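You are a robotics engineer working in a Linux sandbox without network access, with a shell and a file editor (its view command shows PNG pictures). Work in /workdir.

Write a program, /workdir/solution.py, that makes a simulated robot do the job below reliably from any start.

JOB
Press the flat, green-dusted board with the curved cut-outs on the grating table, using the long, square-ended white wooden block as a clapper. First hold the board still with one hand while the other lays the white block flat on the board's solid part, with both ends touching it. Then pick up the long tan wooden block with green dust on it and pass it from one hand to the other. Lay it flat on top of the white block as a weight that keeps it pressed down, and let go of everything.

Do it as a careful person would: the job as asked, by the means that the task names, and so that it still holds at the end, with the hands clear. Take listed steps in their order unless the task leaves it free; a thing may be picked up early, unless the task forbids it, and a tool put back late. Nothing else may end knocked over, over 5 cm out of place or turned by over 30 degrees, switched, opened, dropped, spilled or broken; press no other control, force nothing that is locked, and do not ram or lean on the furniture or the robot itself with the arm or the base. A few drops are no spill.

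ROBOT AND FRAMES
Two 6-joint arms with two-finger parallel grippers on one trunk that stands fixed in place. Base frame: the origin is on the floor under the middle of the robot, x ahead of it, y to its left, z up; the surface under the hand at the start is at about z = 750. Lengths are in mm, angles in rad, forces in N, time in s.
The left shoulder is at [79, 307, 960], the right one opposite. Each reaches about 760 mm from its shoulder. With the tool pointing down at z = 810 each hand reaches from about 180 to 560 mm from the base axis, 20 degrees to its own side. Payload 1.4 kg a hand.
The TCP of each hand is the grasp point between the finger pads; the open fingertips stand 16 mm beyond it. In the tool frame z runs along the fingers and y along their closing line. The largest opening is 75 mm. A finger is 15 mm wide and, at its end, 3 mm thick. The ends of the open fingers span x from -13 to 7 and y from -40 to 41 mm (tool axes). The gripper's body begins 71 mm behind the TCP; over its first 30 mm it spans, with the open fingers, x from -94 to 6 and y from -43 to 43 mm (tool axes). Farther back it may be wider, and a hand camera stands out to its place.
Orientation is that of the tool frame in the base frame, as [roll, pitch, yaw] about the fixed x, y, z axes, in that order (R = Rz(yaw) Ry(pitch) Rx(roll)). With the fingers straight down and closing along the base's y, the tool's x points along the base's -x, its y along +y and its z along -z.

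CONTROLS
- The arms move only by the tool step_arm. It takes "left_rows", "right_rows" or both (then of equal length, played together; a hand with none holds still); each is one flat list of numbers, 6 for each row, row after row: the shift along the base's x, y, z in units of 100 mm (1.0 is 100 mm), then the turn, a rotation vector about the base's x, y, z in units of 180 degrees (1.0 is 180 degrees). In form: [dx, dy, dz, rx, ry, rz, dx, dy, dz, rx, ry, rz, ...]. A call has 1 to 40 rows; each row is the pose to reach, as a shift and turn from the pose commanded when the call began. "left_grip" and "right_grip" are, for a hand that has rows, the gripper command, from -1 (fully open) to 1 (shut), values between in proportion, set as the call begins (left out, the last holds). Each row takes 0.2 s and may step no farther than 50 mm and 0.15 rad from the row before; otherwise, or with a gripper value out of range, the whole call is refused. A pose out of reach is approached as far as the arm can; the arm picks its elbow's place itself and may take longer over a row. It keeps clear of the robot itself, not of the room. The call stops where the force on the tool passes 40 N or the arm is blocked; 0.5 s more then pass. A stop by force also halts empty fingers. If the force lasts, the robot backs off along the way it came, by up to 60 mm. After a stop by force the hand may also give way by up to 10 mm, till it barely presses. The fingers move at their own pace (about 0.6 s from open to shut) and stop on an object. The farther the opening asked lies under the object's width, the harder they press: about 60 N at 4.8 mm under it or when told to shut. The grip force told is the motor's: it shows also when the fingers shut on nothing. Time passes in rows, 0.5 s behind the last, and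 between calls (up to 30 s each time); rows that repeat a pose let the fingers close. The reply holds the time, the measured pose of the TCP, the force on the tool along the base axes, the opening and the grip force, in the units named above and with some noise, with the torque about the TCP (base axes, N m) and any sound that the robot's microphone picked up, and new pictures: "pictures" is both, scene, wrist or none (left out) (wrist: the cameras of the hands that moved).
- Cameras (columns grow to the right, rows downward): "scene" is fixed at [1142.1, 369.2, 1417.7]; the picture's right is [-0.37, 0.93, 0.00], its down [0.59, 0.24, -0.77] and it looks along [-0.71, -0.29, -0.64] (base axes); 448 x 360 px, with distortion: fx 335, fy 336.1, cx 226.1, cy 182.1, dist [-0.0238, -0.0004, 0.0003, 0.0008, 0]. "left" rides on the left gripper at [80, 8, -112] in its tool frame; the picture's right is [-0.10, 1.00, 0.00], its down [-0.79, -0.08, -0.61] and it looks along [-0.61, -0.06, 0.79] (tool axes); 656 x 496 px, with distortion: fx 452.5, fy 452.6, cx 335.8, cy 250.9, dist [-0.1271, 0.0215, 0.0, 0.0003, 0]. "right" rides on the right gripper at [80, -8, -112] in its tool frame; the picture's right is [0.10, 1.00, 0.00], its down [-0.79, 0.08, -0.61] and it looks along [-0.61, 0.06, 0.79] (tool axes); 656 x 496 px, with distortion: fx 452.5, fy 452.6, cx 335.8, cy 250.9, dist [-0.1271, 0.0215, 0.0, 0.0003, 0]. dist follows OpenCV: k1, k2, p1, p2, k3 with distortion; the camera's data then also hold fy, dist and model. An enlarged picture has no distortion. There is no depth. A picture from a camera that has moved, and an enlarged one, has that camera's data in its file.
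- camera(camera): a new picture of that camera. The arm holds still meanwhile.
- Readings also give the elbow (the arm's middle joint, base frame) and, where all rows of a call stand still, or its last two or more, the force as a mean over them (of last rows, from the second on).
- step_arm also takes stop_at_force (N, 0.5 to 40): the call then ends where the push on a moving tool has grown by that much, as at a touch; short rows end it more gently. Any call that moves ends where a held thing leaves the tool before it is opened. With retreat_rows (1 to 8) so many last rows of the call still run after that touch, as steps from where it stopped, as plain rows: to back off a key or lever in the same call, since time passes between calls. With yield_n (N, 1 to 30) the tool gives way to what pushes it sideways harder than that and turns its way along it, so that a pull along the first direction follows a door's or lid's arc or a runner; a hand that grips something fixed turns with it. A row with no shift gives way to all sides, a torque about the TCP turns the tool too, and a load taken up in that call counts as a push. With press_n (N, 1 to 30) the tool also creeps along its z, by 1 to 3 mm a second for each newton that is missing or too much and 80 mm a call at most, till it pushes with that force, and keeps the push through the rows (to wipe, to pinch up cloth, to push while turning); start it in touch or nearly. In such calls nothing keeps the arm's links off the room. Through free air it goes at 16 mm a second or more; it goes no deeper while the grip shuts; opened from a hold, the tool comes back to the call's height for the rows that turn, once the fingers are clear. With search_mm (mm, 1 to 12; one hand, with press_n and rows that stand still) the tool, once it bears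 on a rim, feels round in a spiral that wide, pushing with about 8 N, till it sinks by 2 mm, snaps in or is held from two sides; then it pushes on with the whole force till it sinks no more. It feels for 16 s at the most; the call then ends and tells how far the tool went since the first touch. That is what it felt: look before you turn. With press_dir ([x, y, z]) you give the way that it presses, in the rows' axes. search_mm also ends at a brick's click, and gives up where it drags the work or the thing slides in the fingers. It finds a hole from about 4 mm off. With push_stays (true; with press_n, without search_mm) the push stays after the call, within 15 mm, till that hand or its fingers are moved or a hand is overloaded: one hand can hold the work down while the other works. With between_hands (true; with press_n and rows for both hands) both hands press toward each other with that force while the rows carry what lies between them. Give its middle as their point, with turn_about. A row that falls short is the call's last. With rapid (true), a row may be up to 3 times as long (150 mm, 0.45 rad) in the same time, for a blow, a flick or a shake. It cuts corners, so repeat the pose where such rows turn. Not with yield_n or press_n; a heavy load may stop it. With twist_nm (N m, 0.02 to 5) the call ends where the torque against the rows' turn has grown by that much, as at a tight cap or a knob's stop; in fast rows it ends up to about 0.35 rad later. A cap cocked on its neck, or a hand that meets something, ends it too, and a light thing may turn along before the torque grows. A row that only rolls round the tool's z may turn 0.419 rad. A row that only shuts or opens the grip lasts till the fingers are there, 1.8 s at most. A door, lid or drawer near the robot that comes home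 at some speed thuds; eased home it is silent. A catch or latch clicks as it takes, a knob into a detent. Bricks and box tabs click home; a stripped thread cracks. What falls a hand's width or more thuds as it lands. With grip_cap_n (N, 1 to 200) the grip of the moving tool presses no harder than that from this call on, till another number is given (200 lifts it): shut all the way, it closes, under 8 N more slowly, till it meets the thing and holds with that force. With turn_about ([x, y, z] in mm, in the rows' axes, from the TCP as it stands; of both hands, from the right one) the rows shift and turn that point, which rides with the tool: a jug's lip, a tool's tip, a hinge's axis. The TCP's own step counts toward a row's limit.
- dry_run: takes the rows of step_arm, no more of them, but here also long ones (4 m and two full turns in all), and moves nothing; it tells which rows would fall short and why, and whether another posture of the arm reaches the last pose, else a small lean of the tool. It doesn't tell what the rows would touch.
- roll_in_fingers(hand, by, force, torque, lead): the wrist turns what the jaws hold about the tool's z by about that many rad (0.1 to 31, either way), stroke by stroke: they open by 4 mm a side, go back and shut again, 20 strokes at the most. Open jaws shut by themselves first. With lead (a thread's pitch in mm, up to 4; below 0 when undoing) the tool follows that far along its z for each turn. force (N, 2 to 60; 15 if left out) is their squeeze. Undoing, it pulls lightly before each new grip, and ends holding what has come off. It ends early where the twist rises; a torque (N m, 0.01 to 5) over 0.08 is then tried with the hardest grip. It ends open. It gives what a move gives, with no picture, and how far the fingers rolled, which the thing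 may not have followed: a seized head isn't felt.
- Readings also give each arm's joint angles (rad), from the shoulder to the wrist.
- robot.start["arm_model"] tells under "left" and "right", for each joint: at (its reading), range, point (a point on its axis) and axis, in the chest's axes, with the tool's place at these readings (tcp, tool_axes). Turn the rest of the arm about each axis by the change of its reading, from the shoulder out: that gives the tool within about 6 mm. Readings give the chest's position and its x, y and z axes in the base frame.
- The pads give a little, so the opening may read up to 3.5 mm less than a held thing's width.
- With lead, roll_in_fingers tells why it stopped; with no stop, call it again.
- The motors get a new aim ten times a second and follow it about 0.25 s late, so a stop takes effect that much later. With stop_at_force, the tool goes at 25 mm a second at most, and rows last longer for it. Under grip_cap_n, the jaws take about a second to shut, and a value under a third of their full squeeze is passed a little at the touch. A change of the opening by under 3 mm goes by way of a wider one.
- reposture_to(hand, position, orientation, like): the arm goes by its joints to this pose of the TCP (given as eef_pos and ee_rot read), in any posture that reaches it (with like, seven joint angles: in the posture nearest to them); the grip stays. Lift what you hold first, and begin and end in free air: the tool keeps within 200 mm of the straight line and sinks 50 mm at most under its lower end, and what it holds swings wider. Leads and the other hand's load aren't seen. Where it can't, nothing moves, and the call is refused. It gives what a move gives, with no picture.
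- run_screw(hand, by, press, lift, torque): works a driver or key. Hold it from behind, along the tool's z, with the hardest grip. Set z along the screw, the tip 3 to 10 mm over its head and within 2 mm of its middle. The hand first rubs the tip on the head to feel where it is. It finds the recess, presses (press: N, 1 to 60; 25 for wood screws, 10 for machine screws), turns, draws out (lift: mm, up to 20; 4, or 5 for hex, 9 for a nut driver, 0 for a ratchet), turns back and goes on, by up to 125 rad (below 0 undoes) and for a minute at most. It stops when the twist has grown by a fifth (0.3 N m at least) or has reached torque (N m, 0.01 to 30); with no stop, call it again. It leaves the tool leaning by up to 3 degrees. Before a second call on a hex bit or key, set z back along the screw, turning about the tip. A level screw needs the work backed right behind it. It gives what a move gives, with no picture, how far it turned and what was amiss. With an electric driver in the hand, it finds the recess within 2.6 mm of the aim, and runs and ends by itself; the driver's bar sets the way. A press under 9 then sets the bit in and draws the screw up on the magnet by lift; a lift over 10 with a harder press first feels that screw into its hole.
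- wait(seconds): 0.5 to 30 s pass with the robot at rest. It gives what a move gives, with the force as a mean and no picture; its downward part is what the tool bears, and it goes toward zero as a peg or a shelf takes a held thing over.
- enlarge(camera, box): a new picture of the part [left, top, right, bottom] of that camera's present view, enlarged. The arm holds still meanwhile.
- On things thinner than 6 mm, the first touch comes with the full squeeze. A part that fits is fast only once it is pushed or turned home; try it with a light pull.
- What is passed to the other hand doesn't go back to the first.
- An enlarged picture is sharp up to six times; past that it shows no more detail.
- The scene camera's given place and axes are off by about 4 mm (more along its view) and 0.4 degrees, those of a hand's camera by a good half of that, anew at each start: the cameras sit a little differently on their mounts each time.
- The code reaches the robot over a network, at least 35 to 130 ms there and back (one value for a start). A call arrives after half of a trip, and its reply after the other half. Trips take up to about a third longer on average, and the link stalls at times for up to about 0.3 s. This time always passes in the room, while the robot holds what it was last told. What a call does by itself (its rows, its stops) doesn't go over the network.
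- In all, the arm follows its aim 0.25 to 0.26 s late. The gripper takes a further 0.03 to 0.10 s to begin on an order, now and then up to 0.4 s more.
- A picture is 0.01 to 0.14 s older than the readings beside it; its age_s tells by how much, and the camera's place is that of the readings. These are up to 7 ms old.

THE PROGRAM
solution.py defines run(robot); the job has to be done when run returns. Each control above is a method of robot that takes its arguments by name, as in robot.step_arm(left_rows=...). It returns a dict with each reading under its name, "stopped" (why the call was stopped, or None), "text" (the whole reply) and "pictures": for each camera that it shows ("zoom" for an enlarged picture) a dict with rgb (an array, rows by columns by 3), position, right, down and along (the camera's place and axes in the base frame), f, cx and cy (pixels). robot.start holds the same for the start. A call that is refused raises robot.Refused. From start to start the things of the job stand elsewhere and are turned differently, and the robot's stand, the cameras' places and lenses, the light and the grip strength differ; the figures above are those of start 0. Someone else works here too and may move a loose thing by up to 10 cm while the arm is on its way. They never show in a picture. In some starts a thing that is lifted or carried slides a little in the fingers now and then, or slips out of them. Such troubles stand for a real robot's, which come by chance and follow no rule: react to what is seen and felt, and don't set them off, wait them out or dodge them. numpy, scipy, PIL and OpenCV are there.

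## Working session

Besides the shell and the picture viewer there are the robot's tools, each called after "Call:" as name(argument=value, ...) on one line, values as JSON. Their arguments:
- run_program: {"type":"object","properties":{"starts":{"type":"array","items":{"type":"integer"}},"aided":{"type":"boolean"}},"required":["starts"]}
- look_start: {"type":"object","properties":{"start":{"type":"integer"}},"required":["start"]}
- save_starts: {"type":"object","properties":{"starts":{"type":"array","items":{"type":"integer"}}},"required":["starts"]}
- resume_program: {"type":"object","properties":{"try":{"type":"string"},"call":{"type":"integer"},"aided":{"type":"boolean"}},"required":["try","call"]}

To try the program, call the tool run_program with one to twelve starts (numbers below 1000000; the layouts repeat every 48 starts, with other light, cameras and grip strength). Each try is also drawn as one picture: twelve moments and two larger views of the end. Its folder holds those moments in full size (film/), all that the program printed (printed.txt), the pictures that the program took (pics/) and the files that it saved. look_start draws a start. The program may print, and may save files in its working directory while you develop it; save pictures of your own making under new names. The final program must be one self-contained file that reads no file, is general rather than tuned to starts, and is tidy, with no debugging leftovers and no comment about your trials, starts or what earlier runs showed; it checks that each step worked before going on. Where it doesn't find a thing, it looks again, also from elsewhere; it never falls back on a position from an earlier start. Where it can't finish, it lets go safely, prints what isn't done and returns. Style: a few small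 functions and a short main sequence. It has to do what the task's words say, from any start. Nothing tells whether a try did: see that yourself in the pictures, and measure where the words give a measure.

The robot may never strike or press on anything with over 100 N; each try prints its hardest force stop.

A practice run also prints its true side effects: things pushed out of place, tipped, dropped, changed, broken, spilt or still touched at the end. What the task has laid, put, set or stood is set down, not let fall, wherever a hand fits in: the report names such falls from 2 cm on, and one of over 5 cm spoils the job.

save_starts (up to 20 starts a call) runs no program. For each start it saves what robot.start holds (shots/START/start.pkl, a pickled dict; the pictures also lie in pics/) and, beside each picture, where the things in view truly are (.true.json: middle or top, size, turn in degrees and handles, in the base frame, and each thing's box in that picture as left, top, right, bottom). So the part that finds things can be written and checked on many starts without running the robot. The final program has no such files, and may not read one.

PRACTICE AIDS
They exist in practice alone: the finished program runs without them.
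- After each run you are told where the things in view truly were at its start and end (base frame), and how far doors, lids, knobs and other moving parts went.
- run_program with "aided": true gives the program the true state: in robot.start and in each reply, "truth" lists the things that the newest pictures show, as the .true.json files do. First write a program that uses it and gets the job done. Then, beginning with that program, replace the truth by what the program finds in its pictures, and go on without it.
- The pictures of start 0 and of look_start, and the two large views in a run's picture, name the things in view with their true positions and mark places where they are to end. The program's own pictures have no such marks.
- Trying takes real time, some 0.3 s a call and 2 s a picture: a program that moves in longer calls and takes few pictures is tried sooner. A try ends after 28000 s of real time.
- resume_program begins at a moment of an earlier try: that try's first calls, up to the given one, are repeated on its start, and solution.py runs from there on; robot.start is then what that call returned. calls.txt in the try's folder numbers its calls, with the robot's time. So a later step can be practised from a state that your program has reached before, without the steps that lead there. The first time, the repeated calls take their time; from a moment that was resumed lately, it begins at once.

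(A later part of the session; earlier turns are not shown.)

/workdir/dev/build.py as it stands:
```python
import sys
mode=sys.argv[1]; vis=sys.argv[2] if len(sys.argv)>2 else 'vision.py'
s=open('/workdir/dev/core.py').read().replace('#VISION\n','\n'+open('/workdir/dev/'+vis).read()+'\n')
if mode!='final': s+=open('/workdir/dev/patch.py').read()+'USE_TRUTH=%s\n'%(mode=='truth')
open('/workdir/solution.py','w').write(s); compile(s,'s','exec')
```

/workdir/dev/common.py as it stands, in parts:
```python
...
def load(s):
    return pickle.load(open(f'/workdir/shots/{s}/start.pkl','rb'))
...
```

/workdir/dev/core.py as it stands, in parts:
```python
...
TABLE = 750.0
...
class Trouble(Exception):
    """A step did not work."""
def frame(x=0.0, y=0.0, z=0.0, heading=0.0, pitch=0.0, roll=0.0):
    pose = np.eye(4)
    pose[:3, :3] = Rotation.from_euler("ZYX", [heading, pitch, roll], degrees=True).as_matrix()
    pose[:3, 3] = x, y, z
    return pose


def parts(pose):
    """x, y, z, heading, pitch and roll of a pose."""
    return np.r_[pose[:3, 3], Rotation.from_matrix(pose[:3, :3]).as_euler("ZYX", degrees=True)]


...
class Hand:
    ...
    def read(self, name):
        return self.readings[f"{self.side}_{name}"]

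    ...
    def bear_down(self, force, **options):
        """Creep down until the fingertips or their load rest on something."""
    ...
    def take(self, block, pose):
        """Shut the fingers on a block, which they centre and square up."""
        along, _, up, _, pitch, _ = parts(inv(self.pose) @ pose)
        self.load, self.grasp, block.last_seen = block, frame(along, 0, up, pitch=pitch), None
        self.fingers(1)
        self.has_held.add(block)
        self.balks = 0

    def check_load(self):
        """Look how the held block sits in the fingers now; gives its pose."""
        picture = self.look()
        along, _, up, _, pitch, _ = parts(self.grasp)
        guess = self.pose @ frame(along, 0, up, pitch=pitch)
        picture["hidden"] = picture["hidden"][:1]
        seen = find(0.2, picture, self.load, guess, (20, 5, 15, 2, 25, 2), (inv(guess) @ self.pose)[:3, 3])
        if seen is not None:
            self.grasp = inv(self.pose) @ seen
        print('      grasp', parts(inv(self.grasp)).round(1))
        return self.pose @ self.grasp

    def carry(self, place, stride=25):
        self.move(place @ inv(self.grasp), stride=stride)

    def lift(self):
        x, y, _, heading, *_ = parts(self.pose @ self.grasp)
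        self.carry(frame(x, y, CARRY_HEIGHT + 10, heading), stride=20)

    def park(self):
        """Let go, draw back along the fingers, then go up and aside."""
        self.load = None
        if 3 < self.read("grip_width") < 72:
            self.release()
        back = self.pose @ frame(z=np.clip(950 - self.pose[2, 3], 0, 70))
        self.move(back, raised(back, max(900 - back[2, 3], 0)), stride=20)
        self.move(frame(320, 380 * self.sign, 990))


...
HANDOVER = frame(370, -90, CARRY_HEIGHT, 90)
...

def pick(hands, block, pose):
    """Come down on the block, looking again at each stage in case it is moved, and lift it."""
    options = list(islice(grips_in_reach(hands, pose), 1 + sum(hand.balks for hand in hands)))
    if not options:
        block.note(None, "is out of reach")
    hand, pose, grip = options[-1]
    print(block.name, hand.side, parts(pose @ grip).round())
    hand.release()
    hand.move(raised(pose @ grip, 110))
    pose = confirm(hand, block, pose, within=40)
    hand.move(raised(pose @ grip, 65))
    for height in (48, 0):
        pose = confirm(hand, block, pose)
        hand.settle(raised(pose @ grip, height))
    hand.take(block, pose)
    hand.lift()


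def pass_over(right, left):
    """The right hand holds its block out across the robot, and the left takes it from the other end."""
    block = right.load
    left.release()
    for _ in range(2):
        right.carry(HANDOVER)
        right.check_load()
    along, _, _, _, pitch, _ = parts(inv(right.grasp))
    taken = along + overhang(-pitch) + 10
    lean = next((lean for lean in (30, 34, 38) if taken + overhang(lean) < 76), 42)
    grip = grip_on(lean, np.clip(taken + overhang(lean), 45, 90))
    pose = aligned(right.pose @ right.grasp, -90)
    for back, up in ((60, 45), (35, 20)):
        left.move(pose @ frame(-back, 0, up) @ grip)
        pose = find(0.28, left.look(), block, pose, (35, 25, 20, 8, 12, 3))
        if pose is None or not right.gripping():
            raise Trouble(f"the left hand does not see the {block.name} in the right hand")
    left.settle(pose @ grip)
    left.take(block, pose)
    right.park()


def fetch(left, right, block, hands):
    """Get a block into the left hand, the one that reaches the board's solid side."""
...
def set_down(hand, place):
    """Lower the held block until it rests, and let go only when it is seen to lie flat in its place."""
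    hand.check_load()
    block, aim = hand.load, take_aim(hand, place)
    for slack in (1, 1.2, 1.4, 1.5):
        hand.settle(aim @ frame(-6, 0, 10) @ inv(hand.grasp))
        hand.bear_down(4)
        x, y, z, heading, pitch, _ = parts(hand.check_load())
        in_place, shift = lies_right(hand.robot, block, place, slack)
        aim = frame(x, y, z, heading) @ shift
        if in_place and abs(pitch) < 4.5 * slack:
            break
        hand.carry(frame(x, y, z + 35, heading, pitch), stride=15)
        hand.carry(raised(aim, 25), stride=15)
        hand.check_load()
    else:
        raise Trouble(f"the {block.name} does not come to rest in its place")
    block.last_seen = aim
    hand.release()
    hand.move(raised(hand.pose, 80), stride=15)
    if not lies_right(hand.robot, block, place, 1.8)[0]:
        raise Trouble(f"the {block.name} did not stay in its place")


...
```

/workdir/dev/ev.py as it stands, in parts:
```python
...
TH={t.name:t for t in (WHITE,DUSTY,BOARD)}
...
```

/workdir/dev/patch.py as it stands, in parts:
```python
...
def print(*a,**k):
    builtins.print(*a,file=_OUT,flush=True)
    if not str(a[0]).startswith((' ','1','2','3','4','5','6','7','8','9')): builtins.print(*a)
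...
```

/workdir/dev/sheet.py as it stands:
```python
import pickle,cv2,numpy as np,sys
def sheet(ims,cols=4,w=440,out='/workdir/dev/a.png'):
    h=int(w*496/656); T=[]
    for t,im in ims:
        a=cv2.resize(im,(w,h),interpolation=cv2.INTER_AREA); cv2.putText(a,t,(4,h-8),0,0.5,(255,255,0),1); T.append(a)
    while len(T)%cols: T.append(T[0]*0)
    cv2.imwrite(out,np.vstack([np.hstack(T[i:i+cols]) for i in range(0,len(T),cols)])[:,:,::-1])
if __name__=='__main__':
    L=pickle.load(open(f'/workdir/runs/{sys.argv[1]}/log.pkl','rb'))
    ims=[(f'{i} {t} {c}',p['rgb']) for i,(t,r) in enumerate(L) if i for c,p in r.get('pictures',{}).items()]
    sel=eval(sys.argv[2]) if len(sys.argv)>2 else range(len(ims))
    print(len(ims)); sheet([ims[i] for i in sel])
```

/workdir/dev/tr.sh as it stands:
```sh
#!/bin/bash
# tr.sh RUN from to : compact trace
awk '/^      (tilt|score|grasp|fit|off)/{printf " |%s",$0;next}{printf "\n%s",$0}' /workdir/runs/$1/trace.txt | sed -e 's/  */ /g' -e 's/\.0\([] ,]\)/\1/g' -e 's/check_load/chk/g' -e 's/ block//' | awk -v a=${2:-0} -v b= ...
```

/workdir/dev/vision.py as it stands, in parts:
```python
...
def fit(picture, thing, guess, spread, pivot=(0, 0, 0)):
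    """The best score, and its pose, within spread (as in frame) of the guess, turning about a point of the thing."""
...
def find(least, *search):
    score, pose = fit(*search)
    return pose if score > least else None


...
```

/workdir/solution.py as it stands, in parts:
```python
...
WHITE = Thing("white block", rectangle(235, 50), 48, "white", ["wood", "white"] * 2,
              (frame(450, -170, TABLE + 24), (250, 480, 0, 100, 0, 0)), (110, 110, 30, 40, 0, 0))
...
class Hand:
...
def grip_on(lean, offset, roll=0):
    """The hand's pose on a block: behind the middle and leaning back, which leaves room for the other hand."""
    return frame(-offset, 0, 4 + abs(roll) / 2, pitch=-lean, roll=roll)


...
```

```bash
cd /workdir/dev; cat > t_hold2.py <<'E'
from ev import *
from multiprocessing import Pool
S=pickle.load(open('holds.pkl','rb'))
S=[s for s in S if max(-parts(inv(e['got'])@e['P'])[4] for e in s)>37]
SPREAD=eval(sys.argv[1])
def go(s):
    th=TH[s[0]['thing']]; pinch=parts(inv(s[0]['got'])@s[0]['P']); lean=pinch[4]; out=[]
    for e in s[1:]:
        G=frame(pinch[0],0,pinch[2],pitch=lean)
        sc,pose=fit(e['picture'],th,e['P']@inv(G),SPREAD,G[:3,3])
        g=parts(inv(pose)@e['P']); lean=g[4]
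        out.append((g,parts(pose)[4],e['truth']['tilt'],sc,parts(e['got'])[4]))
    return out
with Pool(2) as p: R=p.map(go,S)
for s,o in zip(S,R): print(s[0]['run'],s[0]['thing'][0],' '.join('(%.0f %.0f %.0f|%.0f/%d %.2f)'%(g[0],g[2],g[4],p,t,sc) for g,p,t,sc,_ in o))
new=np.array([abs(abs(p)-t) for o in R for g,p,t,sc,old in o]); old=np.array([abs(abs(old)-t) for o in R for g,p,t,sc,old in o])
print('new',new.mean().round(2),np.sort(new)[-8:].round(1),'old',old.mean().round(2),np.sort(old)[-8:].round(1))
E
python3 t_hold2.py "(3,5,1.5,2,30,2)"; python3 t_hold2.py "(3,5,0,2,30,2)"
```

```text
020s10 w (-68 3 -30|1/1 0.83) (-68 3 -33|5/8 0.91) (-68 4 -33|3/3 0.88) (-68 3 -33|0/1 0.87) (-67 3 -35|-0/0 0.88) (-68 3 -35|3/4 0.89) (-68 2 -38|-0/0 0.86)
022s13 d (-71 6 -48|6/0 0.82) (-70 6 -48|5/2 1.00) (-71 6 -47|8/2 1.00) (-70 7 -47|4/2 1.00) (-69 5 -49|4/2 1.00)
022s23 w (-74 2 -37|4/5 0.81) (-74 2 -37|0/1 0.84) (-74 2 -37|0/1 0.84) (-74 2 -37|1/1 0.85) (-74 1 -41|-3/0 0.84)
022s27 w (-72 4 -39|2/4 0.81) (-72 4 -39|2/5 0.88) (-72 4 -39|3/4 0.87) (-72 4 -39|-1/1 0.85) (-73 3 -43|-3/1 0.85)
023s23 w (-64 23 -46|15/25 0.42)
023s23 w (-43 4 -32|1/3 0.80) (-44 4 -37|1/1 0.83) (-42 4 -37|2/2 0.80) (-44 4 -37|1/1 0.81) (-44 4 -39|2/2 0.78) (-43 4 -39|3/2 0.77) (-44 4 -42|2/0 0.75)
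023s27 d (-75 3 -38|1/2 0.66) (-75 4 -39|0/1 0.70) (-75 3 -39|-1/0 0.71) (-75 3 -40|-1/0 0.48)
023s29 w (-76 1 -37|7/7 0.88) (-76 2 -45|8/7 0.93) (-75 0 -43|-2/1 0.80) (-76 1 -48|2/0 0.93) (-76 2 -47|8/8 0.95) (-76 1 -53|1/0 0.82) (-75 2 -53|14/12 0.93) (-77 2 -58|1/0 0.67)
023s32 d (-73 2 -34|7/7 0.58) (-74 2 -34|-0/1 0.58) (-74 2 -39|4/5 0.53) (-72 2 -39|-0/1 0.34) (-73 2 -40|-6/6 0.32) (-72 2 -41|-0/3 0.39) (-74 1 -41|-8/8 0.51) (-74 1 -46|-1/4 0.76) (-74 2 -46|-1/2 0.74) (-74 2 -46|-2/3 0.50) (-74 2 -46|4/3 0.78) (-73 2 -47|-3/5 0.70)
new 1.5 [2.7 2.8 3.  3.2 3.5 5.6 5.9 9.7] old 1.97 [ 3.6  4.4  4.5  5.4  5.4  7.1  8.5 11.8]
020s10 w (-68 3 -30|1/1 0.83) (-68 3 -33|5/8 0.90) (-67 3 -33|3/3 0.87) (-68 3 -33|0/1 0.87) (-68 3 -35|-0/0 0.88) (-68 3 -35|3/4 0.90) (-69 3 -38|0/0 0.86)
022s13 d (-72 7 -48|6/0 0.82) (-70 7 -48|6/2 1.00) (-71 7 -48|9/2 1.00) (-70 7 -46|3/2 0.70) (-72 7 -51|6/2 1.00)
022s23 w (-74 2 -37|4/5 0.81) (-75 2 -37|0/1 0.83) (-74 2 -37|0/1 0.84) (-75 2 -37|1/1 0.86) (-75 2 -41|-3/0 0.82)
022s27 w (-73 5 -39|3/4 0.82) (-74 5 -39|2/5 0.88) (-73 5 -39|3/4 0.87) (-73 5 -39|-1/1 0.85) (-73 5 -45|-1/1 0.83)
023s23 w (-63 22 -45|14/25 0.40)
023s23 w (-44 6 -33|2/3 0.78) (-43 6 -38|3/1 0.80) (-42 6 -38|3/2 0.80) (-43 6 -38|2/1 0.79) (-43 6 -41|3/2 0.77) (-43 6 -41|4/2 0.76) (-43 6 -43|3/0 0.73)
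023s27 d (-75 4 -40|2/2 0.67) (-75 4 -39|1/1 0.71) (-75 4 -39|-0/0 0.72) (-75 4 -41|0/0 0.49)
023s29 w (-76 2 -37|7/7 0.88) (-75 2 -45|8/7 0.92) (-75 2 -45|-1/1 0.77) (-76 2 -48|2/0 0.93) (-75 2 -47|9/8 0.95) (-76 2 -54|2/0 0.82) (-75 2 -54|14/12 0.93) (-77 1 -58|0/0 0.67)
023s32 d (-74 2 -34|7/7 0.58) (-74 2 -34|0/1 0.58) (-74 2 -39|4/5 0.52) (-73 2 -39|-0/1 0.34) (-73 2 -40|-6/6 0.31) (-72 2 -42|0/3 0.39) (-74 2 -43|-6/8 0.48) (-75 2 -47|-0/4 0.75) (-74 2 -46|-1/2 0.74) (-74 2 -46|-1/3 0.50) (-74 2 -46|4/3 0.78) (-73 2 -47|-3/5 0.70)
new 1.59 [ 2.8  3.2  3.5  3.7  4.   5.8  6.5 10.5] old 1.97 [ 3.6  4.4  4.5  5.4  5.4  7.1  8.5 11.8]
```

```bash
cd /workdir/dev; cat > t_hold3.py <<'E'
from ev import *
from multiprocessing import Pool
S=pickle.load(open('holds.pkl','rb'))
FREE=eval(sys.argv[1]); TIGHT=eval(sys.argv[2]); LIM=float(sys.argv[3])
def go(s):
    th=TH[s[0]['thing']]; grasp=inv(s[0]['P'])@s[0]['guess']; out=[]
    for e in s:
        along,_,up,_,pitch,_=parts(grasp); G=frame(along,0,up,pitch=pitch)
        sc,pose=fit(e['picture'],th,e['P']@G,FREE if pitch<LIM else TIGHT,inv(G)[:3,3])
        if sc>0.2: grasp=inv(e['P'])@pose
        out.append((parts(inv(grasp)),parts(e['P']@grasp)[4],e['truth']['tilt'],sc,parts(e['got'])[4]))
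    return out
with Pool(2) as p: R=p.map(go,S)
for s,o in zip(S,R):
    if max(abs(abs(p)-t) for g,p,t,sc,_ in o)>3.5 or min(x[3] for x in o)<0.35: print(s[0]['run'],s[0]['side'][0],s[0]['thing'][0],' '.join('(%.0f %.0f %.0f|%.0f/%d %.2f)'%(g[0],g[2],g[4],p,t,sc) for g,p,t,sc,_ in o))
new=np.array([abs(abs(p)-t) for o in R for g,p,t,sc,old in o]); old=np.array([abs(abs(old)-t) for o in R for g,p,t,sc,old in o])
print('new',new.mean().round(2),np.sort(new)[-8:].round(1),'old',old.mean().round(2),np.sort(old)[-8:].round(1))
E
time python3 t_hold3.py "(20,5,22,2,32,2)" "(4,5,0,2,32,2)" 36
```

```text
020s10 r d (-74 6 -7|-1/0 0.26) (-77 5 -14|8/9 0.69) (-76 5 -14|1/1 0.68)
020s17 r d (-59 4 -28|0/0 0.00) (-59 3 -27|6/7 0.73) (-59 3 -27|1/1 0.73)
020s8 l d (-66 2 -30|-2/1 0.57) (-66 2 -30|-0/2 0.62) (-67 2 -30|1/5 0.65) (-67 3 -30|0/5 0.65) (-66 2 -30|-0/4 0.61) (-66 3 -28|-4/0 0.48) (-67 3 -29|4/8 0.55) (-66 3 -28|-2/0 0.63)
022s13 r d (-67 6 1|-1/5 0.46) (-68 5 -3|5/6 0.42) (-68 5 -3|1/1 0.43)
022s27 r d (-73 5 -7|-1/0 0.31) (-74 4 -7|-0/2 0.57) (-73 4 -7|-0/1 0.60)
022s28 r w (-95 5 -0|0/0 0.08) (-78 4 -5|5/5 0.82) (-79 4 -5|1/1 0.85)
023s28 l w (-74 3 -29|1/2 0.85) (-73 4 -33|7/7 0.90) (-74 4 -33|-1/0 0.79) (-74 4 -33|0/1 0.82) (-73 4 -34|-4/0 0.85)
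023s32 l w (-77 1 -29|0/1 0.85) (-79 1 -33|6/5 0.86) (-79 1 -33|0/2 0.84) (-79 1 -33|-0/0 0.86) (-79 1 -34|-5/0 0.85) (-79 1 -34|0/6 0.88) (-79 1 -34|-4/2 0.86)
023s32 l d (-72 2 -29|0/2 0.64) (-73 2 -34|7/7 0.58) (-73 2 -34|-0/1 0.58) (-74 2 -38|4/5 0.53) (-72 2 -39|-1/1 0.34) (-73 2 -39|-7/6 0.31) (-72 2 -41|-0/3 0.40) (-74 2 -42|-7/8 0.48) (-75 2 -47|-1/4 0.75) (-73 2 -46|-1/2 0.74) (-73 2 -46|-2/3 0.50) (-73 2 -46|4/3 0.78) (-73 2 -46|-4/5 0.69)
new 0.96 [3.6 3.9 4.  4.4 4.5 4.5 4.9 5.7] old 1.09 [ 4.5  4.9  5.4  5.4  5.7  7.1  8.5 11.8]
real	6m59.031s
user	13m2.430s
sys	0m30.599s
```

```bash
cd /workdir/dev; python3 - <<'E'
s=open('core.py').read()
s=s.replace('''        """Look how the held block sits in the fingers now; gives its pose."""''','''        """The held block's pose. At a steep lean only its end is in view, so the pinched spot is taken as known."""''')
s=s.replace('''        seen = find(0.2, picture, self.load, guess, (20, 5, 15, 2, 25, 2), (inv(guess) @ self.pose)[:3, 3])
''','''        spread = (20, 5, 22, 2, 32, 2) if pitch < 36 else (4, 5, 0, 2, 32, 2)
        seen = find(0.2, picture, self.load, guess, spread, (inv(guess) @ self.pose)[:3, 3])
''')
s=s.replace('''    def park(self):
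''','''    def put_down(self):
        self.bear_down(4)
        self.park()

    def park(self):
''')
s=s.replace('''def pick(hands, block, pose):''','''def check_hold(hand):
    """A block that has swung down in the fingers is put on the table, to be picked up afresh."""
    if abs(parts(hand.check_load())[4]) > 18:
        hand.put_down()
        raise Trouble(f"the block swung down in the {hand.side} hand")


def pick(hands, block, pose):''')
s=s.replace('''    hand.take(block, pose)
    hand.lift()
''','''    hand.take(block, pose)
    hand.lift()
    check_hold(hand)
''')
s=s.replace('''        right.carry(HANDOVER)
        right.check_load()
''','''        right.carry(HANDOVER)
        check_hold(right)
''')
s=s.replace('''    left.take(block, pose)
    right.park()
''','''    left.take(block, pose)
    right.park()
    left.lift()
    check_hold(left)
''')
s=s.replace('''        pass_over(right, left)
    left.check_load()
''','''        pass_over(right, left)
''')
s=s.replace('''        hand.bear_down(4)
        hand.park()


def persist''','''        hand.put_down()


def persist''')
open('core.py','w').write(s)
E
diff core.py core_c4.py | head -80; ./tr.sh 023_start23 140 182 220 | grep -v "^ dry"; cat ../runs/023_start23/calls.txt | sed -n 66,78p
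```

```text
6c6
< from itertools import islice, product
---
> from itertools import islice
15d14
< SLAB_EDGE = np.array([176.0, 0.0, 860.0])  # upper front edge of the slab that the arms stand on
160a160
>         self.check_load()
163c163
<         """The held block's pose. At a steep lean only its end is in view, so the pinched spot is taken as known."""
---
>         """Look how the held block sits in the fingers now; gives its pose."""
168,169c168
<         spread = (20, 5, 22, 2, 32, 2) if pitch < 36 else (4, 5, 0, 2, 32, 2)
<         seen = find(0.2, picture, self.load, guess, spread, (inv(guess) @ self.pose)[:3, 3])
---
>         seen = find(0.2, picture, self.load, guess, (20, 5, 15, 2, 25, 2), (inv(guess) @ self.pose)[:3, 3])
182,185d180
<     def put_down(self):
<         self.bear_down(4)
<         self.park()
< 
249c244
<     for margin, (side, *style) in product((18, 0), GRIPS):
---
>     for side, *style in GRIPS:
253c248
<                 if hand.reaches(raised(end @ grip, 110), frame(-margin, 0, -10) @ end @ grip):
---
>                 if hand.reaches(raised(end @ grip, 110), raised(end @ grip, -10)):
257,263d251
< def check_hold(hand):
<     """A block that has swung down in the fingers is put on the table, to be picked up afresh."""
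<     if abs(parts(hand.check_load())[4]) > 18:
<         hand.put_down()
<         raise Trouble(f"the block swung down in the {hand.side} hand")
< 
< 
278c266
<     hand.take(block, pose)
---
>     hand.take(block, confirm(hand, block, pose))
280d267
<     check_hold(hand)
289c276
<         check_hold(right)
---
>         right.check_load()
303,304d289
<     left.lift()
<     check_hold(left)
312a298
>     left.check_load()
423c409,410
<         hand.put_down()
---
>         hand.bear_down(4)
>         hand.park()
428c415
<     for _ in range(14):
---
>     for _ in range(10):
140 170.3 set_down/release/fingers L p[656.5 290.2 798.4] F[-1.5 -1 2.3] w74.8 0 R[795][-4.9 -4.6 11.9]
141 172.1 set_down/move L p[654.5 290.2 856.4] F[3.4 -0.8 -1.7] w74.8 0 R[795][-4.7 -5.4 12.2] | fit set_down white 0.53 [675.2 266.3 796 -33 0 0] err [0.2 -1.7 0 -0] tilt 0 | off white block [-1.3 1.5 0. 0.1 0. 0. ]
143 174.8 make_room/park/move R p[419.2 100.1 834.7] F[4.2 5.8 -2.4] w0.1 38 
144 178.3 make_room/park/move R p[316.7 -379.4 1003.2] F[-6.1 2.2 -4.5] w0.1 38 
145 179.9 make_room/park/move L p[618.6 312.7 915.9] F[6.1 0.9 -0.4] w74.8 0 
146 182.3 make_room/park/move L p[321.9 381.5 994.6] F[5.8 0.2 2.8] w74.8 0 | fit locate dusty 0.63 [368.7 -412.1 772.5 -46.1 0 0] err [5.7 1.9 0.5 -0.1] tilt 0
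dusty right [ 327. -369. 776. -46. -28. -0.]
149 184.8 pick/release/fingers R p[317.4 -380 1003.6] F[-0.5 0.3 -0.1] w74.9 0 
150 187 pick/move R p[328.4 -366.3 886.8] F[3.5 -1.3 0.5] w74.9 0 | tilt [ 1. 1.2 -1.5] 805 | fit pick dusty 0.79 [356.6 -412.2 777.7 -45.9 0 0] err [-6.4 1.8 5.7 0.1] tilt 0
152 189.4 pick/move R p[318.5 -369.7 848.9] F[1.9 0.4 2.2] w74.9 0 | tilt [ 1. 1. -1.4] 801 | fit pick dusty 0.82 [356.8 -413.2 776.7 -46 0 0] err [-6.2 0.8 4.7 0] tilt 0
154 192.2 pick/settle R p[316.1 -370.6 826.4] F[1.1 -0.2 2.3] w74.9 0 | tilt [ 1.1 1. -1.2] 777 | fit pick dusty 0.85 [357 -414.4 776 -45.8 0 0] err [-6 -0.4 4 0.2] tilt 0
156 196.1 pick/settle R p[313.6 -371 779.8] F[1.6 1.3 3.1] w74.9 0 
157 197.6 pick/take/fingers R p[313.7 -370.8 779] F[-1.6 1 4] w49.7 50 
158 199.4 pick/lift/carry/move R p[309.2 -369.7 895.2] F[0.7 0.5 -2.4] w39.6 0 
Trouble: the dusty is not in the right hand.
159 200.6 make_room/park/release/fingers R p[309.4 -369.6 895.4] F[0.2 1.6 -2.3] w74.5 0 
160 202 make_room/park/move R p[291 -354.5 944.1] F[1.6 -2 -1.2] w74.5 0 
161 204.2 make_room/park/move R p[323 -379.8 992.7] F[-4.5 -0.7 -2.9] w74.5 0 
162 205.2 make_room/park/move L p[321.1 381.3 994.6] F[2.1 -0.7 1.2] w74.8 0 
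163 206 make_room/park/move L p[319.3 380.9 993.6] F[3 1.2 2.4] w74.8 0 | fit locate dusty 0.61 [337.7 -399.5 772.5 -48.7 0 0] err [4.7 3.5 0.5 0.3] tilt 0
dusty right [ 298. -354. 776. -49. -28. 0.]
166 208 pick/release/fingers R p[323.3 -379.7 992.8] F[-3.1 0.7 -1.7] w74.5 0 
167 210.2 pick/move R p[298.3 -354.4 886.2] F[3.9 -1.2 1.4] w74.5 0 | tilt [ 0.8 1. -1.5] 855 | fit pick dusty 0.79 [327.4 -400.8 777.8 -48.5 0 0] err [-5.6 2.2 5.8 0.5] tilt 0
169 212.6 pick/move R p[288.9 -354.8 849.3] F[1.8 1.1 2.5] w74.5 0 | tilt [ 0.8 1. -1.2] 689 | fit pick dusty 0.84 [329 -404.6 776.5 -48.5 0 0] err [-4 -1.6 4.5 0.5] tilt 0
171 215.4 pick/settle R p[288.7 -360.4 827.9] F[1 0.2 2.2] w74.5 0 | tilt [ 0.8 1. -1.2] 655 | fit pick dusty 0.81 [327.1 -402.6 776.3 -48.5 0 0] err [-5.9 0.4 4.3 0.5] tilt 0
173 219.3 pick/settle R p[287.3 -358.4 779.9] F[-0.7 -0.3 2.5] w74.5 0 
174 221 pick/take/fingers R p[287.9 -357.7 779.4] F[1.1 -0.3 0.6] w50.1 50 
175 222.9 pick/lift/carry/move R p[275.3 -353.1 887.2] F[-3.5 -0.1 -5.5] w50.1 50 
176 223.7 pass_over/release/fingers L p[318.9 380.7 993.1] F[0.8 0.9 0.3] w74.8 0 
177 226.2 pass_over/carry/move R p[322.1 -277.8 896.3] F[3.2 0.3 0.1] w0.1 38 ['heard: thud', 'stopped in row 10 (right hand): the held thing left the tool; the commanded pose is now the measured one'] 
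Trouble: the dusty is not in the right hand.
178 227.6 make_room/park/move R p[295 -280.4 939.9] F[-1.3 0.3 -3.6] w0.1 39 
179 229.2 make_room/park/move R p[319.2 -378.2 993.2] F[-6.4 3 -4.1] w0.1 38 
180 230.2 make_room/park/move L p[318.9 380.8 993.1] F[0.3 -0.6 -0.6] w74.8 0 
181 231 make_room/park/move L p[320.1 381 992] F[4.5 0.8 2.4] w74.8 0 | fit locate dusty 0.57 [362.6 -344.9 772.5 -20.3 0 0] err [7.6 3.1 0.5 -0.3] tilt 0
dusty right [ 293. -319. 776. -20. -8. 0.]
66 57.5 s step_arm
67 57.6 s camera
68 61.5 s step_arm
69 63.2 s step_arm
70 65.0 s step_arm
71 65.8 s step_arm
72 69.4 s step_arm
73 69.5 s camera
74 71.6 s step_arm
75 71.7 s camera
76 76.1 s step_arm
77 76.2 s camera
78 78.9 s step_arm
```

```bash
cd /workdir/dev; python3 build.py vision; cat >> ../solution.py <<'E'

def _run(robot):
    robot.start=dict(robot.start); robot.start['pictures']=robot.camera(camera='scene')['pictures']
    readings = dict(robot.start)
    left, right = Hand(robot, "left", readings), Hand(robot, "right", readings)
    right.load, right.grasp = WHITE, inv(grip_on(8,74))
    try: check_hold(right)
    except Trouble as t: print('Trouble',t)
    print(persist(lay_clapper,left,right))
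E
```

```text
(no output)
```

Call:
resume_program(try="023_start23", call=72, aided=true)

```text
start 23: the program ran to its end; ended at 216 s after 79 calls; force stops 0; side effects: mdf offcut is still touched; picture: runs/024_start23/film.png
truly, at the start (base frame, mm): routed offcut middle [668.0, 57.0, 761.0], turned 180.0 degrees; white wooden block middle [369.0, -182.0, 774.0], turned 175.0 degrees; dusty wooden block middle [363.0, -414.0, 772.0], turned 134.0 degrees; thin wooden sliver middle [575.0, -18.0, 764.0], turned 173.0 degrees
truly, at the end (base frame, mm): routed offcut middle [665.0, 88.0, 761.0], turned 167.0 degrees; white wooden block middle [632.0, 229.0, 796.0], turned -20.0 degrees; dusty wooden block middle [363.0, -414.0, 772.0], turned 134.0 degrees; thin wooden sliver middle [555.0, -11.0, 764.0], turned 163.0 degrees
Trouble the right hand meets nothing below it
Trouble: the right hand meets nothing below it.
True
```

```bash
cd /workdir/dev; ./tr.sh 024_start23 0 45 300
```

```text
 | tilt [-1.6 1.8 -1.9] 162 | fit check_hold white 0.70 [380.8 -134.8 836.5 88.2 29.7 1.6] err [2.8 0.2 8.5 1.2] tilt 29 | grasp [-69.3 3.2 30.8 0.3 -34.8 -0.9]
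 3 74 check_hold/put_down/bear_down R p[376.5 -178.3 895] F[0.8 -4.1 3.5] w49.1 49 
 4 76.5 check_hold/put_down/bear_down R p[375.9 -177.8 890.3] F[-0.5 -3.4 3.7] w49.1 48 
 5 79.1 check_hold/put_down/bear_down R p[375.3 -177.3 883.5] F[0.2 -2.8 2.6] w49.1 49 
 6 81.7 check_hold/put_down/bear_down R p[374.4 -176.9 877.9] F[0.1 -3.5 3] w49.1 48 
 7 84.3 check_hold/put_down/bear_down R p[373.7 -176.5 871.9] F[-0.1 -3 3.1] w49.5 49 
 8 86.9 check_hold/put_down/bear_down R p[372.9 -176.1 864.9] F[-0.5 -3.4 2.1] w49.5 49 
 9 89.5 check_hold/put_down/bear_down R p[372.5 -175.7 856.5] F[-3.6 -5.4 1.8] w49.5 50 
 10 92.1 check_hold/put_down/bear_down R p[371.8 -175 848.8] F[-2.2 -3.6 1.3] w49.5 49 
 11 94.7 check_hold/put_down/bear_down R p[371.3 -174.9 841.1] F[-0.1 -3.1 2.1] w49.5 49 
 12 97.3 check_hold/put_down/bear_down R p[371 -174.5 831.2] F[-1.5 -3.2 0.5] w49.5 50 
Trouble the right hand meets nothing below it
 13 98.3 make_room/park/move L p[320.7 379.7 991] F[-2 0.2 -0.5] w74.8 0 
 14 99.1 make_room/park/move L p[320.7 379.9 990.9] F[0.6 -0.8 1.2] w74.8 0 
 15 100.7 make_room/lift/carry/move R p[369.1 -190.1 910.5] F[2.4 1.1 -4.2] w49.3 48 | fit locate board 0.59 [664.3 82.7 761 -11 0 0] err [0.3 0.7 0 -1] tilt 0
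 17 103.2 pass_over/release/fingers L p[320.6 379.9 990.8] F[0.8 -0.3 0.7] w74.8 0 
 18 104.2 pass_over/carry/move R p[366.9 -161.8 917.1] F[6.7 -1.1 -3.7] w49.3 48 | tilt [-0.7 3.2 -1.2] 176 | fit check_hold white 0.79 [366.6 -103.6 852.3 90.9 25 0.5] err [1.6 0.4 3.3 -0.1] tilt 25 | grasp [-80.2 1. 34.1 -0.7 -61.2 1.1]
 20 108.5 pass_over/check_hold/put_down/bear_down R p[368.8 -160.8 896.1] F[0.9 0.6 -0.6] w49.3 48 
 21 111.1 pass_over/check_hold/put_down/bear_down R p[368.6 -161.1 887.2] F[0.6 -1.6 3.1] w49.3 49 
 22 113.7 pass_over/check_hold/put_down/bear_down R p[368.3 -161.7 883.1] F[-1.1 -2 3] w49.3 48 
 23 116.3 pass_over/check_hold/put_down/bear_down R p[367.9 -161.8 879.8] F[-0.6 -2.9 2.9] w49.3 49 
 24 118.9 pass_over/check_hold/put_down/bear_down R p[367.8 -162.5 872] F[-0.7 -2.6 3.2] w49.3 48 
 25 121.5 pass_over/check_hold/put_down/bear_down R p[367.4 -162.1 866.5] F[0 -2.6 2.5] w49.3 48 
 26 124.1 pass_over/check_hold/put_down/bear_down R p[367.1 -162.3 859.9] F[-0.3 -2.2 1.2] w49.3 48 
 27 126.7 pass_over/check_hold/put_down/bear_down R p[367.2 -162.3 851.5] F[-0.7 -3.3 1] w49.3 48 
 28 129.3 pass_over/check_hold/put_down/bear_down R p[367 -162.4 844.1] F[-0.6 -3 0.7] w49.3 48 
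 29 131.9 pass_over/check_hold/put_down/bear_down R p[366.6 -162.3 836.5] F[-0.6 -2 2.8] w49.3 48 
Trouble: the right hand meets nothing below it.
 30 132.9 make_room/park/move L p[319.7 379.7 990.1] F[-2.4 -0.6 -0.4] w74.8 0 
 31 133.7 make_room/park/move L p[319.8 379.8 990] F[1 0.3 2] w74.8 0 
 32 135.3 make_room/lift/carry/move R p[366.8 -182.2 917.3] F[-0.6 1.9 -2.8] w49.3 48 
 33 136.1 pass_over/release/fingers L p[319.8 379.8 990] F[-0.8 -0.5 0.2] w74.8 0 
 34 136.9 pass_over/carry/move R p[371.5 -173.2 921.1] F[-2.5 -0.6 -0.4] w49.3 49 | tilt [-0.6 3.5 -0.2] 0 | fit check_hold white 0.70 [371.5 -101.9 868.7 90.1 13.9 0.2] err [1.5 -2.9 -0.3 0.1] tilt 13 | grasp [-81.9 0.2 33.7 1.2 -74.9 -1.3]
 36 139.9 pass_over/carry/move R p[366.7 -167.2 914.4] F[-4 3.8 -2.5] w49.3 48 | tilt [0. 0. 0.] 0 | fit check_hold white 0.36 [362.3 -84 880.8 93 -0.1 -0.3] err [-0.7 -3 -2.2 -0] tilt 1 | grasp [-83.3 -0.3 33.7 -1.5 -74.8 0.1]
 38 145.4 pass_over/move L p[353.5 27.3 930.4] F[-5 3.7 -2] w74.8 0 | tilt [-0.7 0. 4.8] 693 | fit pass_over white 0.95 [368.2 -83.6 880.5 -87.1 0 0.7] err [5.2 -2.6 -2.5 -0.1] tilt 1
 40 149 pass_over/move L p[365.5 -4 904.1] F[-3.9 3.7 -0.9] w74.8 0 | tilt [-0.5 0.2 5.1] 510 | fit pass_over white 0.95 [368.5 -84.8 880.6 -86.8 -0.2 0.3] err [4.5 -2.8 -2.4 0.2] tilt 1
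 42 154.6 pass_over/settle L p[366.4 -43.9 884.5] F[-4.7 4.8 -0.8] w74.8 0 
 43 155.4 pass_over/settle L p[367.2 -43.6 885] F[2.3 -1 0.8] w74.8 0 
 44 156.2 pass_over/settle L p[364.3 -38.8 879.2] F[3.3 -2.4 -0.6] w74.8 0 
 45 157 pass_over/settle L p[365.8 -38.6 880.5] F[3.3 -3.9 -1.3] w74.8 0 
```

View /workdir/runs/024_start23/film.png

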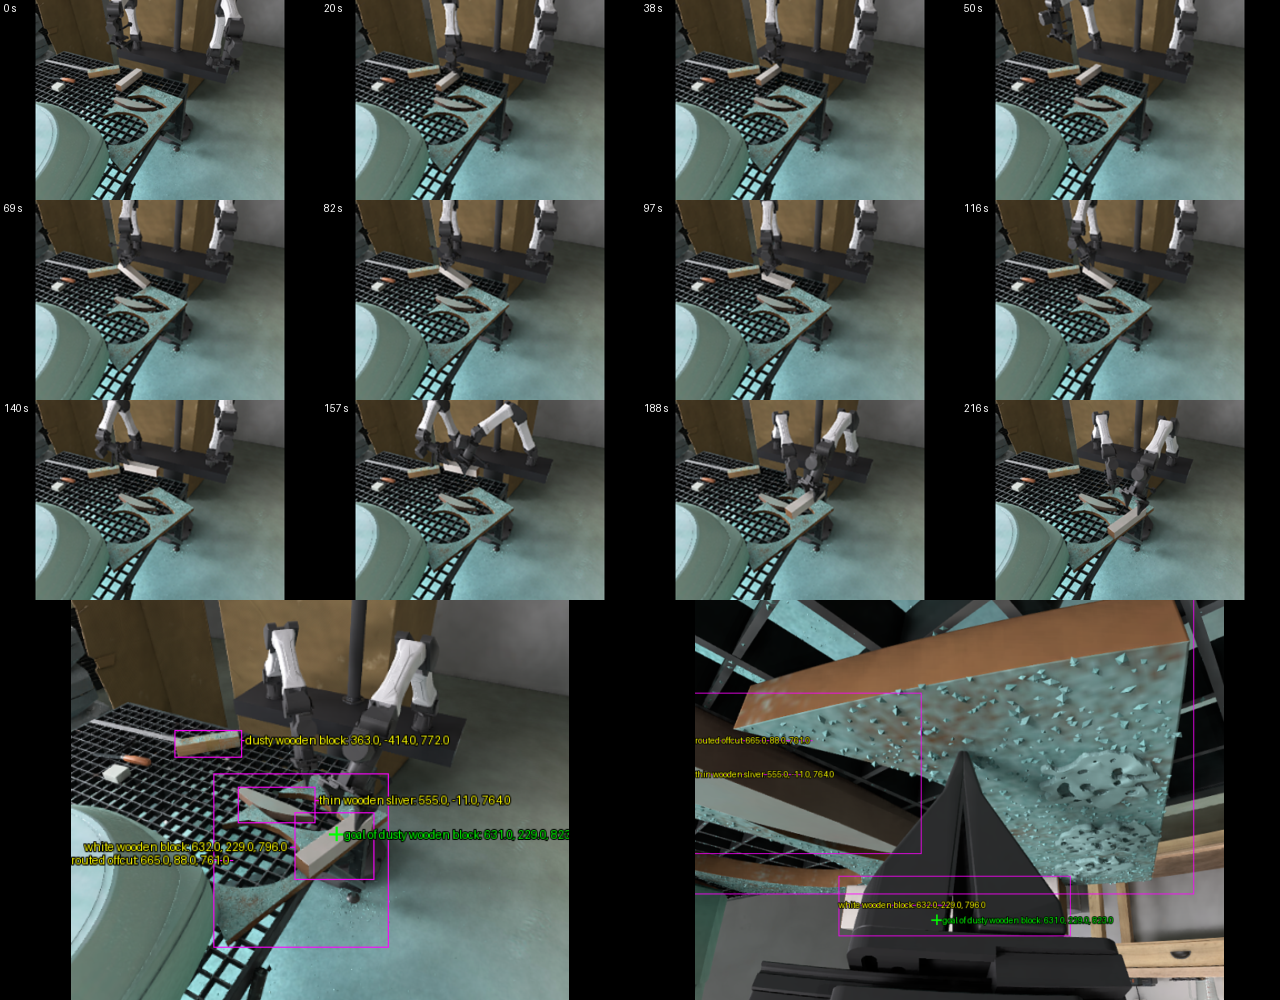

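```bash
cd /workdir/dev; python3 - <<'E'
s=open('core.py').read()
s=s.replace('''    """A block that has swung down in the fingers is put on the table, to be picked up afresh."""
    if abs(parts(hand.check_load())[4]) > 18:
        hand.put_down()
''','''    """A block that has swung down in the fingers is lowered about its low end, to be picked up afresh."""
    x, y, _, heading, pitch, _ = parts(hand.check_load() @ frame(90))
    if pitch > 18:
        hand.carry(frame(x, y, TABLE + 48, heading) @ frame(-115), stride=10)
        hand.put_down()
''')
open('core.py','w').write(s)
E
python3 build.py vision; cat >> ../solution.py <<'E'

def _run(robot):
    robot.start=dict(robot.start); robot.start['pictures']=robot.camera(camera='scene')['pictures']
    readings = dict(robot.start)
    left, right = Hand(robot, "left", readings), Hand(robot, "right", readings)
    right.load, right.grasp = WHITE, inv(grip_on(8,74))
    try: check_hold(right)
    except Trouble as t: print('Trouble',t)
    print(persist(lay_clapper,left,right))
E
```

```text
(no output)
```

Call:
resume_program(try="023_start23", call=72, aided=true)

```text
start 23: the program ran to its end; ended at 157 s after 54 calls; force stops 0; side effects: mdf offcut is still touched; picture: runs/025_start23/film.png
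truly, at the start (base frame, mm): routed offcut middle [668.0, 57.0, 761.0], turned 180.0 degrees; white wooden block middle [369.0, -182.0, 774.0], turned 175.0 degrees; dusty wooden block middle [363.0, -414.0, 772.0], turned 134.0 degrees; thin wooden sliver middle [575.0, -18.0, 764.0], turned 173.0 degrees
truly, at the end (base frame, mm): routed offcut middle [664.0, 75.0, 761.0], turned 173.0 degrees; white wooden block middle [620.0, 211.0, 796.0], turned -14.0 degrees; dusty wooden block middle [363.0, -414.0, 772.0], turned 134.0 degrees; thin wooden sliver middle [568.0, -16.0, 764.0], turned 169.0 degrees
Trouble the white block is not in the right hand
white block left [376. -97. 778. -85. -30.   0.]
True
```

```bash
cd /workdir/dev; ./tr.sh 025_start23 0 45 260
```

```text
 | tilt [-1.5 1.9 -1.9] 162 | fit check_hold white 0.71 [380.3 -134.9 836.4 88.4 29.6 2.4] err [2.3 0.1 8.4 1.4] tilt 29 | grasp [-69.2 3.3 31. 0.5 -34.8 -1.6]
 3 73.1 check_hold/carry/move R p[371.5 -213.9 835.5] F[-0.6 -0.3 -1.2] w0 39 ['stopped in row 10 (right hand): the held thing left the tool; the commanded pose is now the measured one'] 
Trouble the white is not in the right hand
 4 74.7 make_room/park/move R p[370.9 -250.9 898.2] F[-1.9 1.9 -2.7] w0 38 
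 5 78.1 make_room/park/move R p[322.1 -381.5 993.4] F[-5.1 1.6 -2.5] w0 38 
 6 79.1 make_room/park/move L p[320.1 379.8 990.5] F[-0.4 0.5 -0.4] w74.8 0 
 7 79.9 make_room/park/move L p[320.1 379.8 990.5] F[-0.8 1.4 -0.2] w74.8 0 | fit locate board 0.57 [664.1 74.6 761 -7.3 0 0] err [0.1 1.6 0 -0.3] tilt 0 | fit locate white 0.38 [379.8 -142.1 774 -84.6 0 0] err [0.8 -0.1 0 0.4] tilt 0
white left [376. -97. 778. -85. -30. 0.]
 11 84.8 pick/release/fingers L p[320.1 379.8 990.5] F[-0.3 0.4 0] w74.8 0 
 12 88.4 pick/move L p[378.2 -97.7 889.7] F[-6.2 6.9 -0.9] w74.8 0 | tilt [-0.8 0.3 4.9] 982 | fit pick white 0.89 [384.4 -145.4 771.7 -85.3 0 0] err [5.4 -3.4 -2.3 -0.3] tilt 0
 14 91 pick/move L p[380.1 -102.1 844.8] F[-0.1 -0.1 1.5] w74.8 0 | tilt [-0.5 0.3 4.8] 1173 | fit pick white 0.96 [385.6 -146 771.1 -85.3 0 0] err [6.6 -4 -2.9 -0.3] tilt 0
 16 95 pick/settle L p[380.2 -101.6 823.8] F[-4.8 3.3 1.5] w74.8 0 | tilt [-0.4 0.3 4.6] 1286 | fit pick white 1.00 [386.1 -147.7 770.6 -85.4 0 0] err [7.1 -5.7 -3.4 -0.4] tilt 0
 18 100.1 pick/settle L p[383.3 -104.2 777.1] F[-0.5 -0.1 1.9] w74.8 0 
 19 101.6 pick/take/fingers L p[383.4 -104.3 777.1] F[-0.5 0.2 1.8] w49.8 50 
 20 103.6 pick/lift/carry/move L p[373.6 -91 867.5] F[-4.6 3.3 -5.5] w49.8 50 | tilt [-0. -0.1 4.7] 426 | fit check_hold white 0.91 [375.9 -130.1 859.2 -85.5 4 -2.5] err [5.9 -1.1 -0.8 0.5] tilt 5 | grasp [-39.7 0.5 5.5 0.1 -29.8 -0.3] | fit survey board 0.75 
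 23 109.7 carry/move L p[545.1 192.2 892.8] F[-7 2 -3.4] w49.8 50 
 24 110.5 hold_board/fingers R p[323 -382.2 994.2] F[-1 0.9 -1.4] w0 39 
 25 113.5 hold_board/move R p[443.6 -3.5 939.9] F[-9.3 -6.7 -2.8] w0 38 | tilt [-1.5 1.4 -1.7] 165 | fit hold_board board 0.50 [660.5 79 769.2 -8.6 0 0] err [-3.5 4 8.2 -1.6] tilt 0
 27 117.5 hold_board/move R p[438.9 5.7 824.7] F[2.2 1.6 0.4] w0 38 | tilt [-1.5 1.6 -1.7] 262 | fit hold_board board 0.59 [657.2 73.7 770.8 -9 0 0] err [-6.8 -1.3 9.8 -2] tilt 0
 29 121.1 hold_board/settle R p[436.1 7.1 809.8] F[1.5 2 0.5] w0 39 
 30 121.9 hold_board/settle R p[437.3 7.2 808.2] F[-2.8 -1.5 2.9] w0 39 
 31 122.7 hold_board/settle R p[437.9 6.2 806.7] F[-3.2 -2.6 2.6] w0 39 
 32 125.3 hold_board/bear_down R p[442 10.9 793.6] F[-1.7 -1.7 9] w0 38 
 33 127.9 hold_board/bear_down R p[444.9 13.1 793.2] F[-1.5 -2 11.8] w0 39 | tilt [-1.4 1.7 -1.5] 195 | fit hold_board board 0.64 [658.1 71.1 767.7 -9.5 0 0] err [-5.9 -3.9 6.7 -2.5] tilt 0 | fit survey board 0.68 [663.6 76.8 761 -7.8 0 0] err [-0.4 1.8 0 -0.8
 37 133.8 set_down/take_aim/carry/move L p[573.2 217.3 847.1] F[-9.8 0.7 -2.2] w49.8 50 R[793.2][-3.7 -2.7 12.2] | tilt [-2.4 -0.9 4.2] 48 | fit take_aim white 0.91 [612.2 205.7 840.5 -13.5 0.8 -0.1] err [5.2 -0.3 -5.5 -0.5] tilt 1 | grasp [-40.7 2.1 6.1 -0.3 
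 40 137.2 set_down/take_aim/carry/move L p[587 221.2 821.1] F[-10.2 1 -3.5] w49.8 50 R[793.2][-3.7 -3.2 11.9] | tilt [-2.2 -1.1 4.5] 103 | fit take_aim white 0.92 [625.8 209.3 814.9 -14 0.4 0.2] err [5.8 -0.7 -5.1 0] tilt 1 | grasp [-40.6 2.1 5.9 -0.3 -29.7 0.
 43 141.2 set_down/settle L p[580 223.6 805.1] F[5.6 -0.8 -2.3] w49.8 50 R[793.2][-2.8 -2.2 12.8]
 44 142.1 set_down/settle L p[578.5 223.8 807.2] F[7.6 -1.4 -3.6] w49.8 50 R[793.2][-3.7 -3.1 12.2]
 45 142.9 set_down/settle L p[577.4 224.3 808.4] F[9.7 -0.5 -6.8] w49.8 50 R[793.2][-4.2 -3.3 12.7]
```

```bash
cd /workdir/dev; python3 build.py vision
```

```text
(no output)
```

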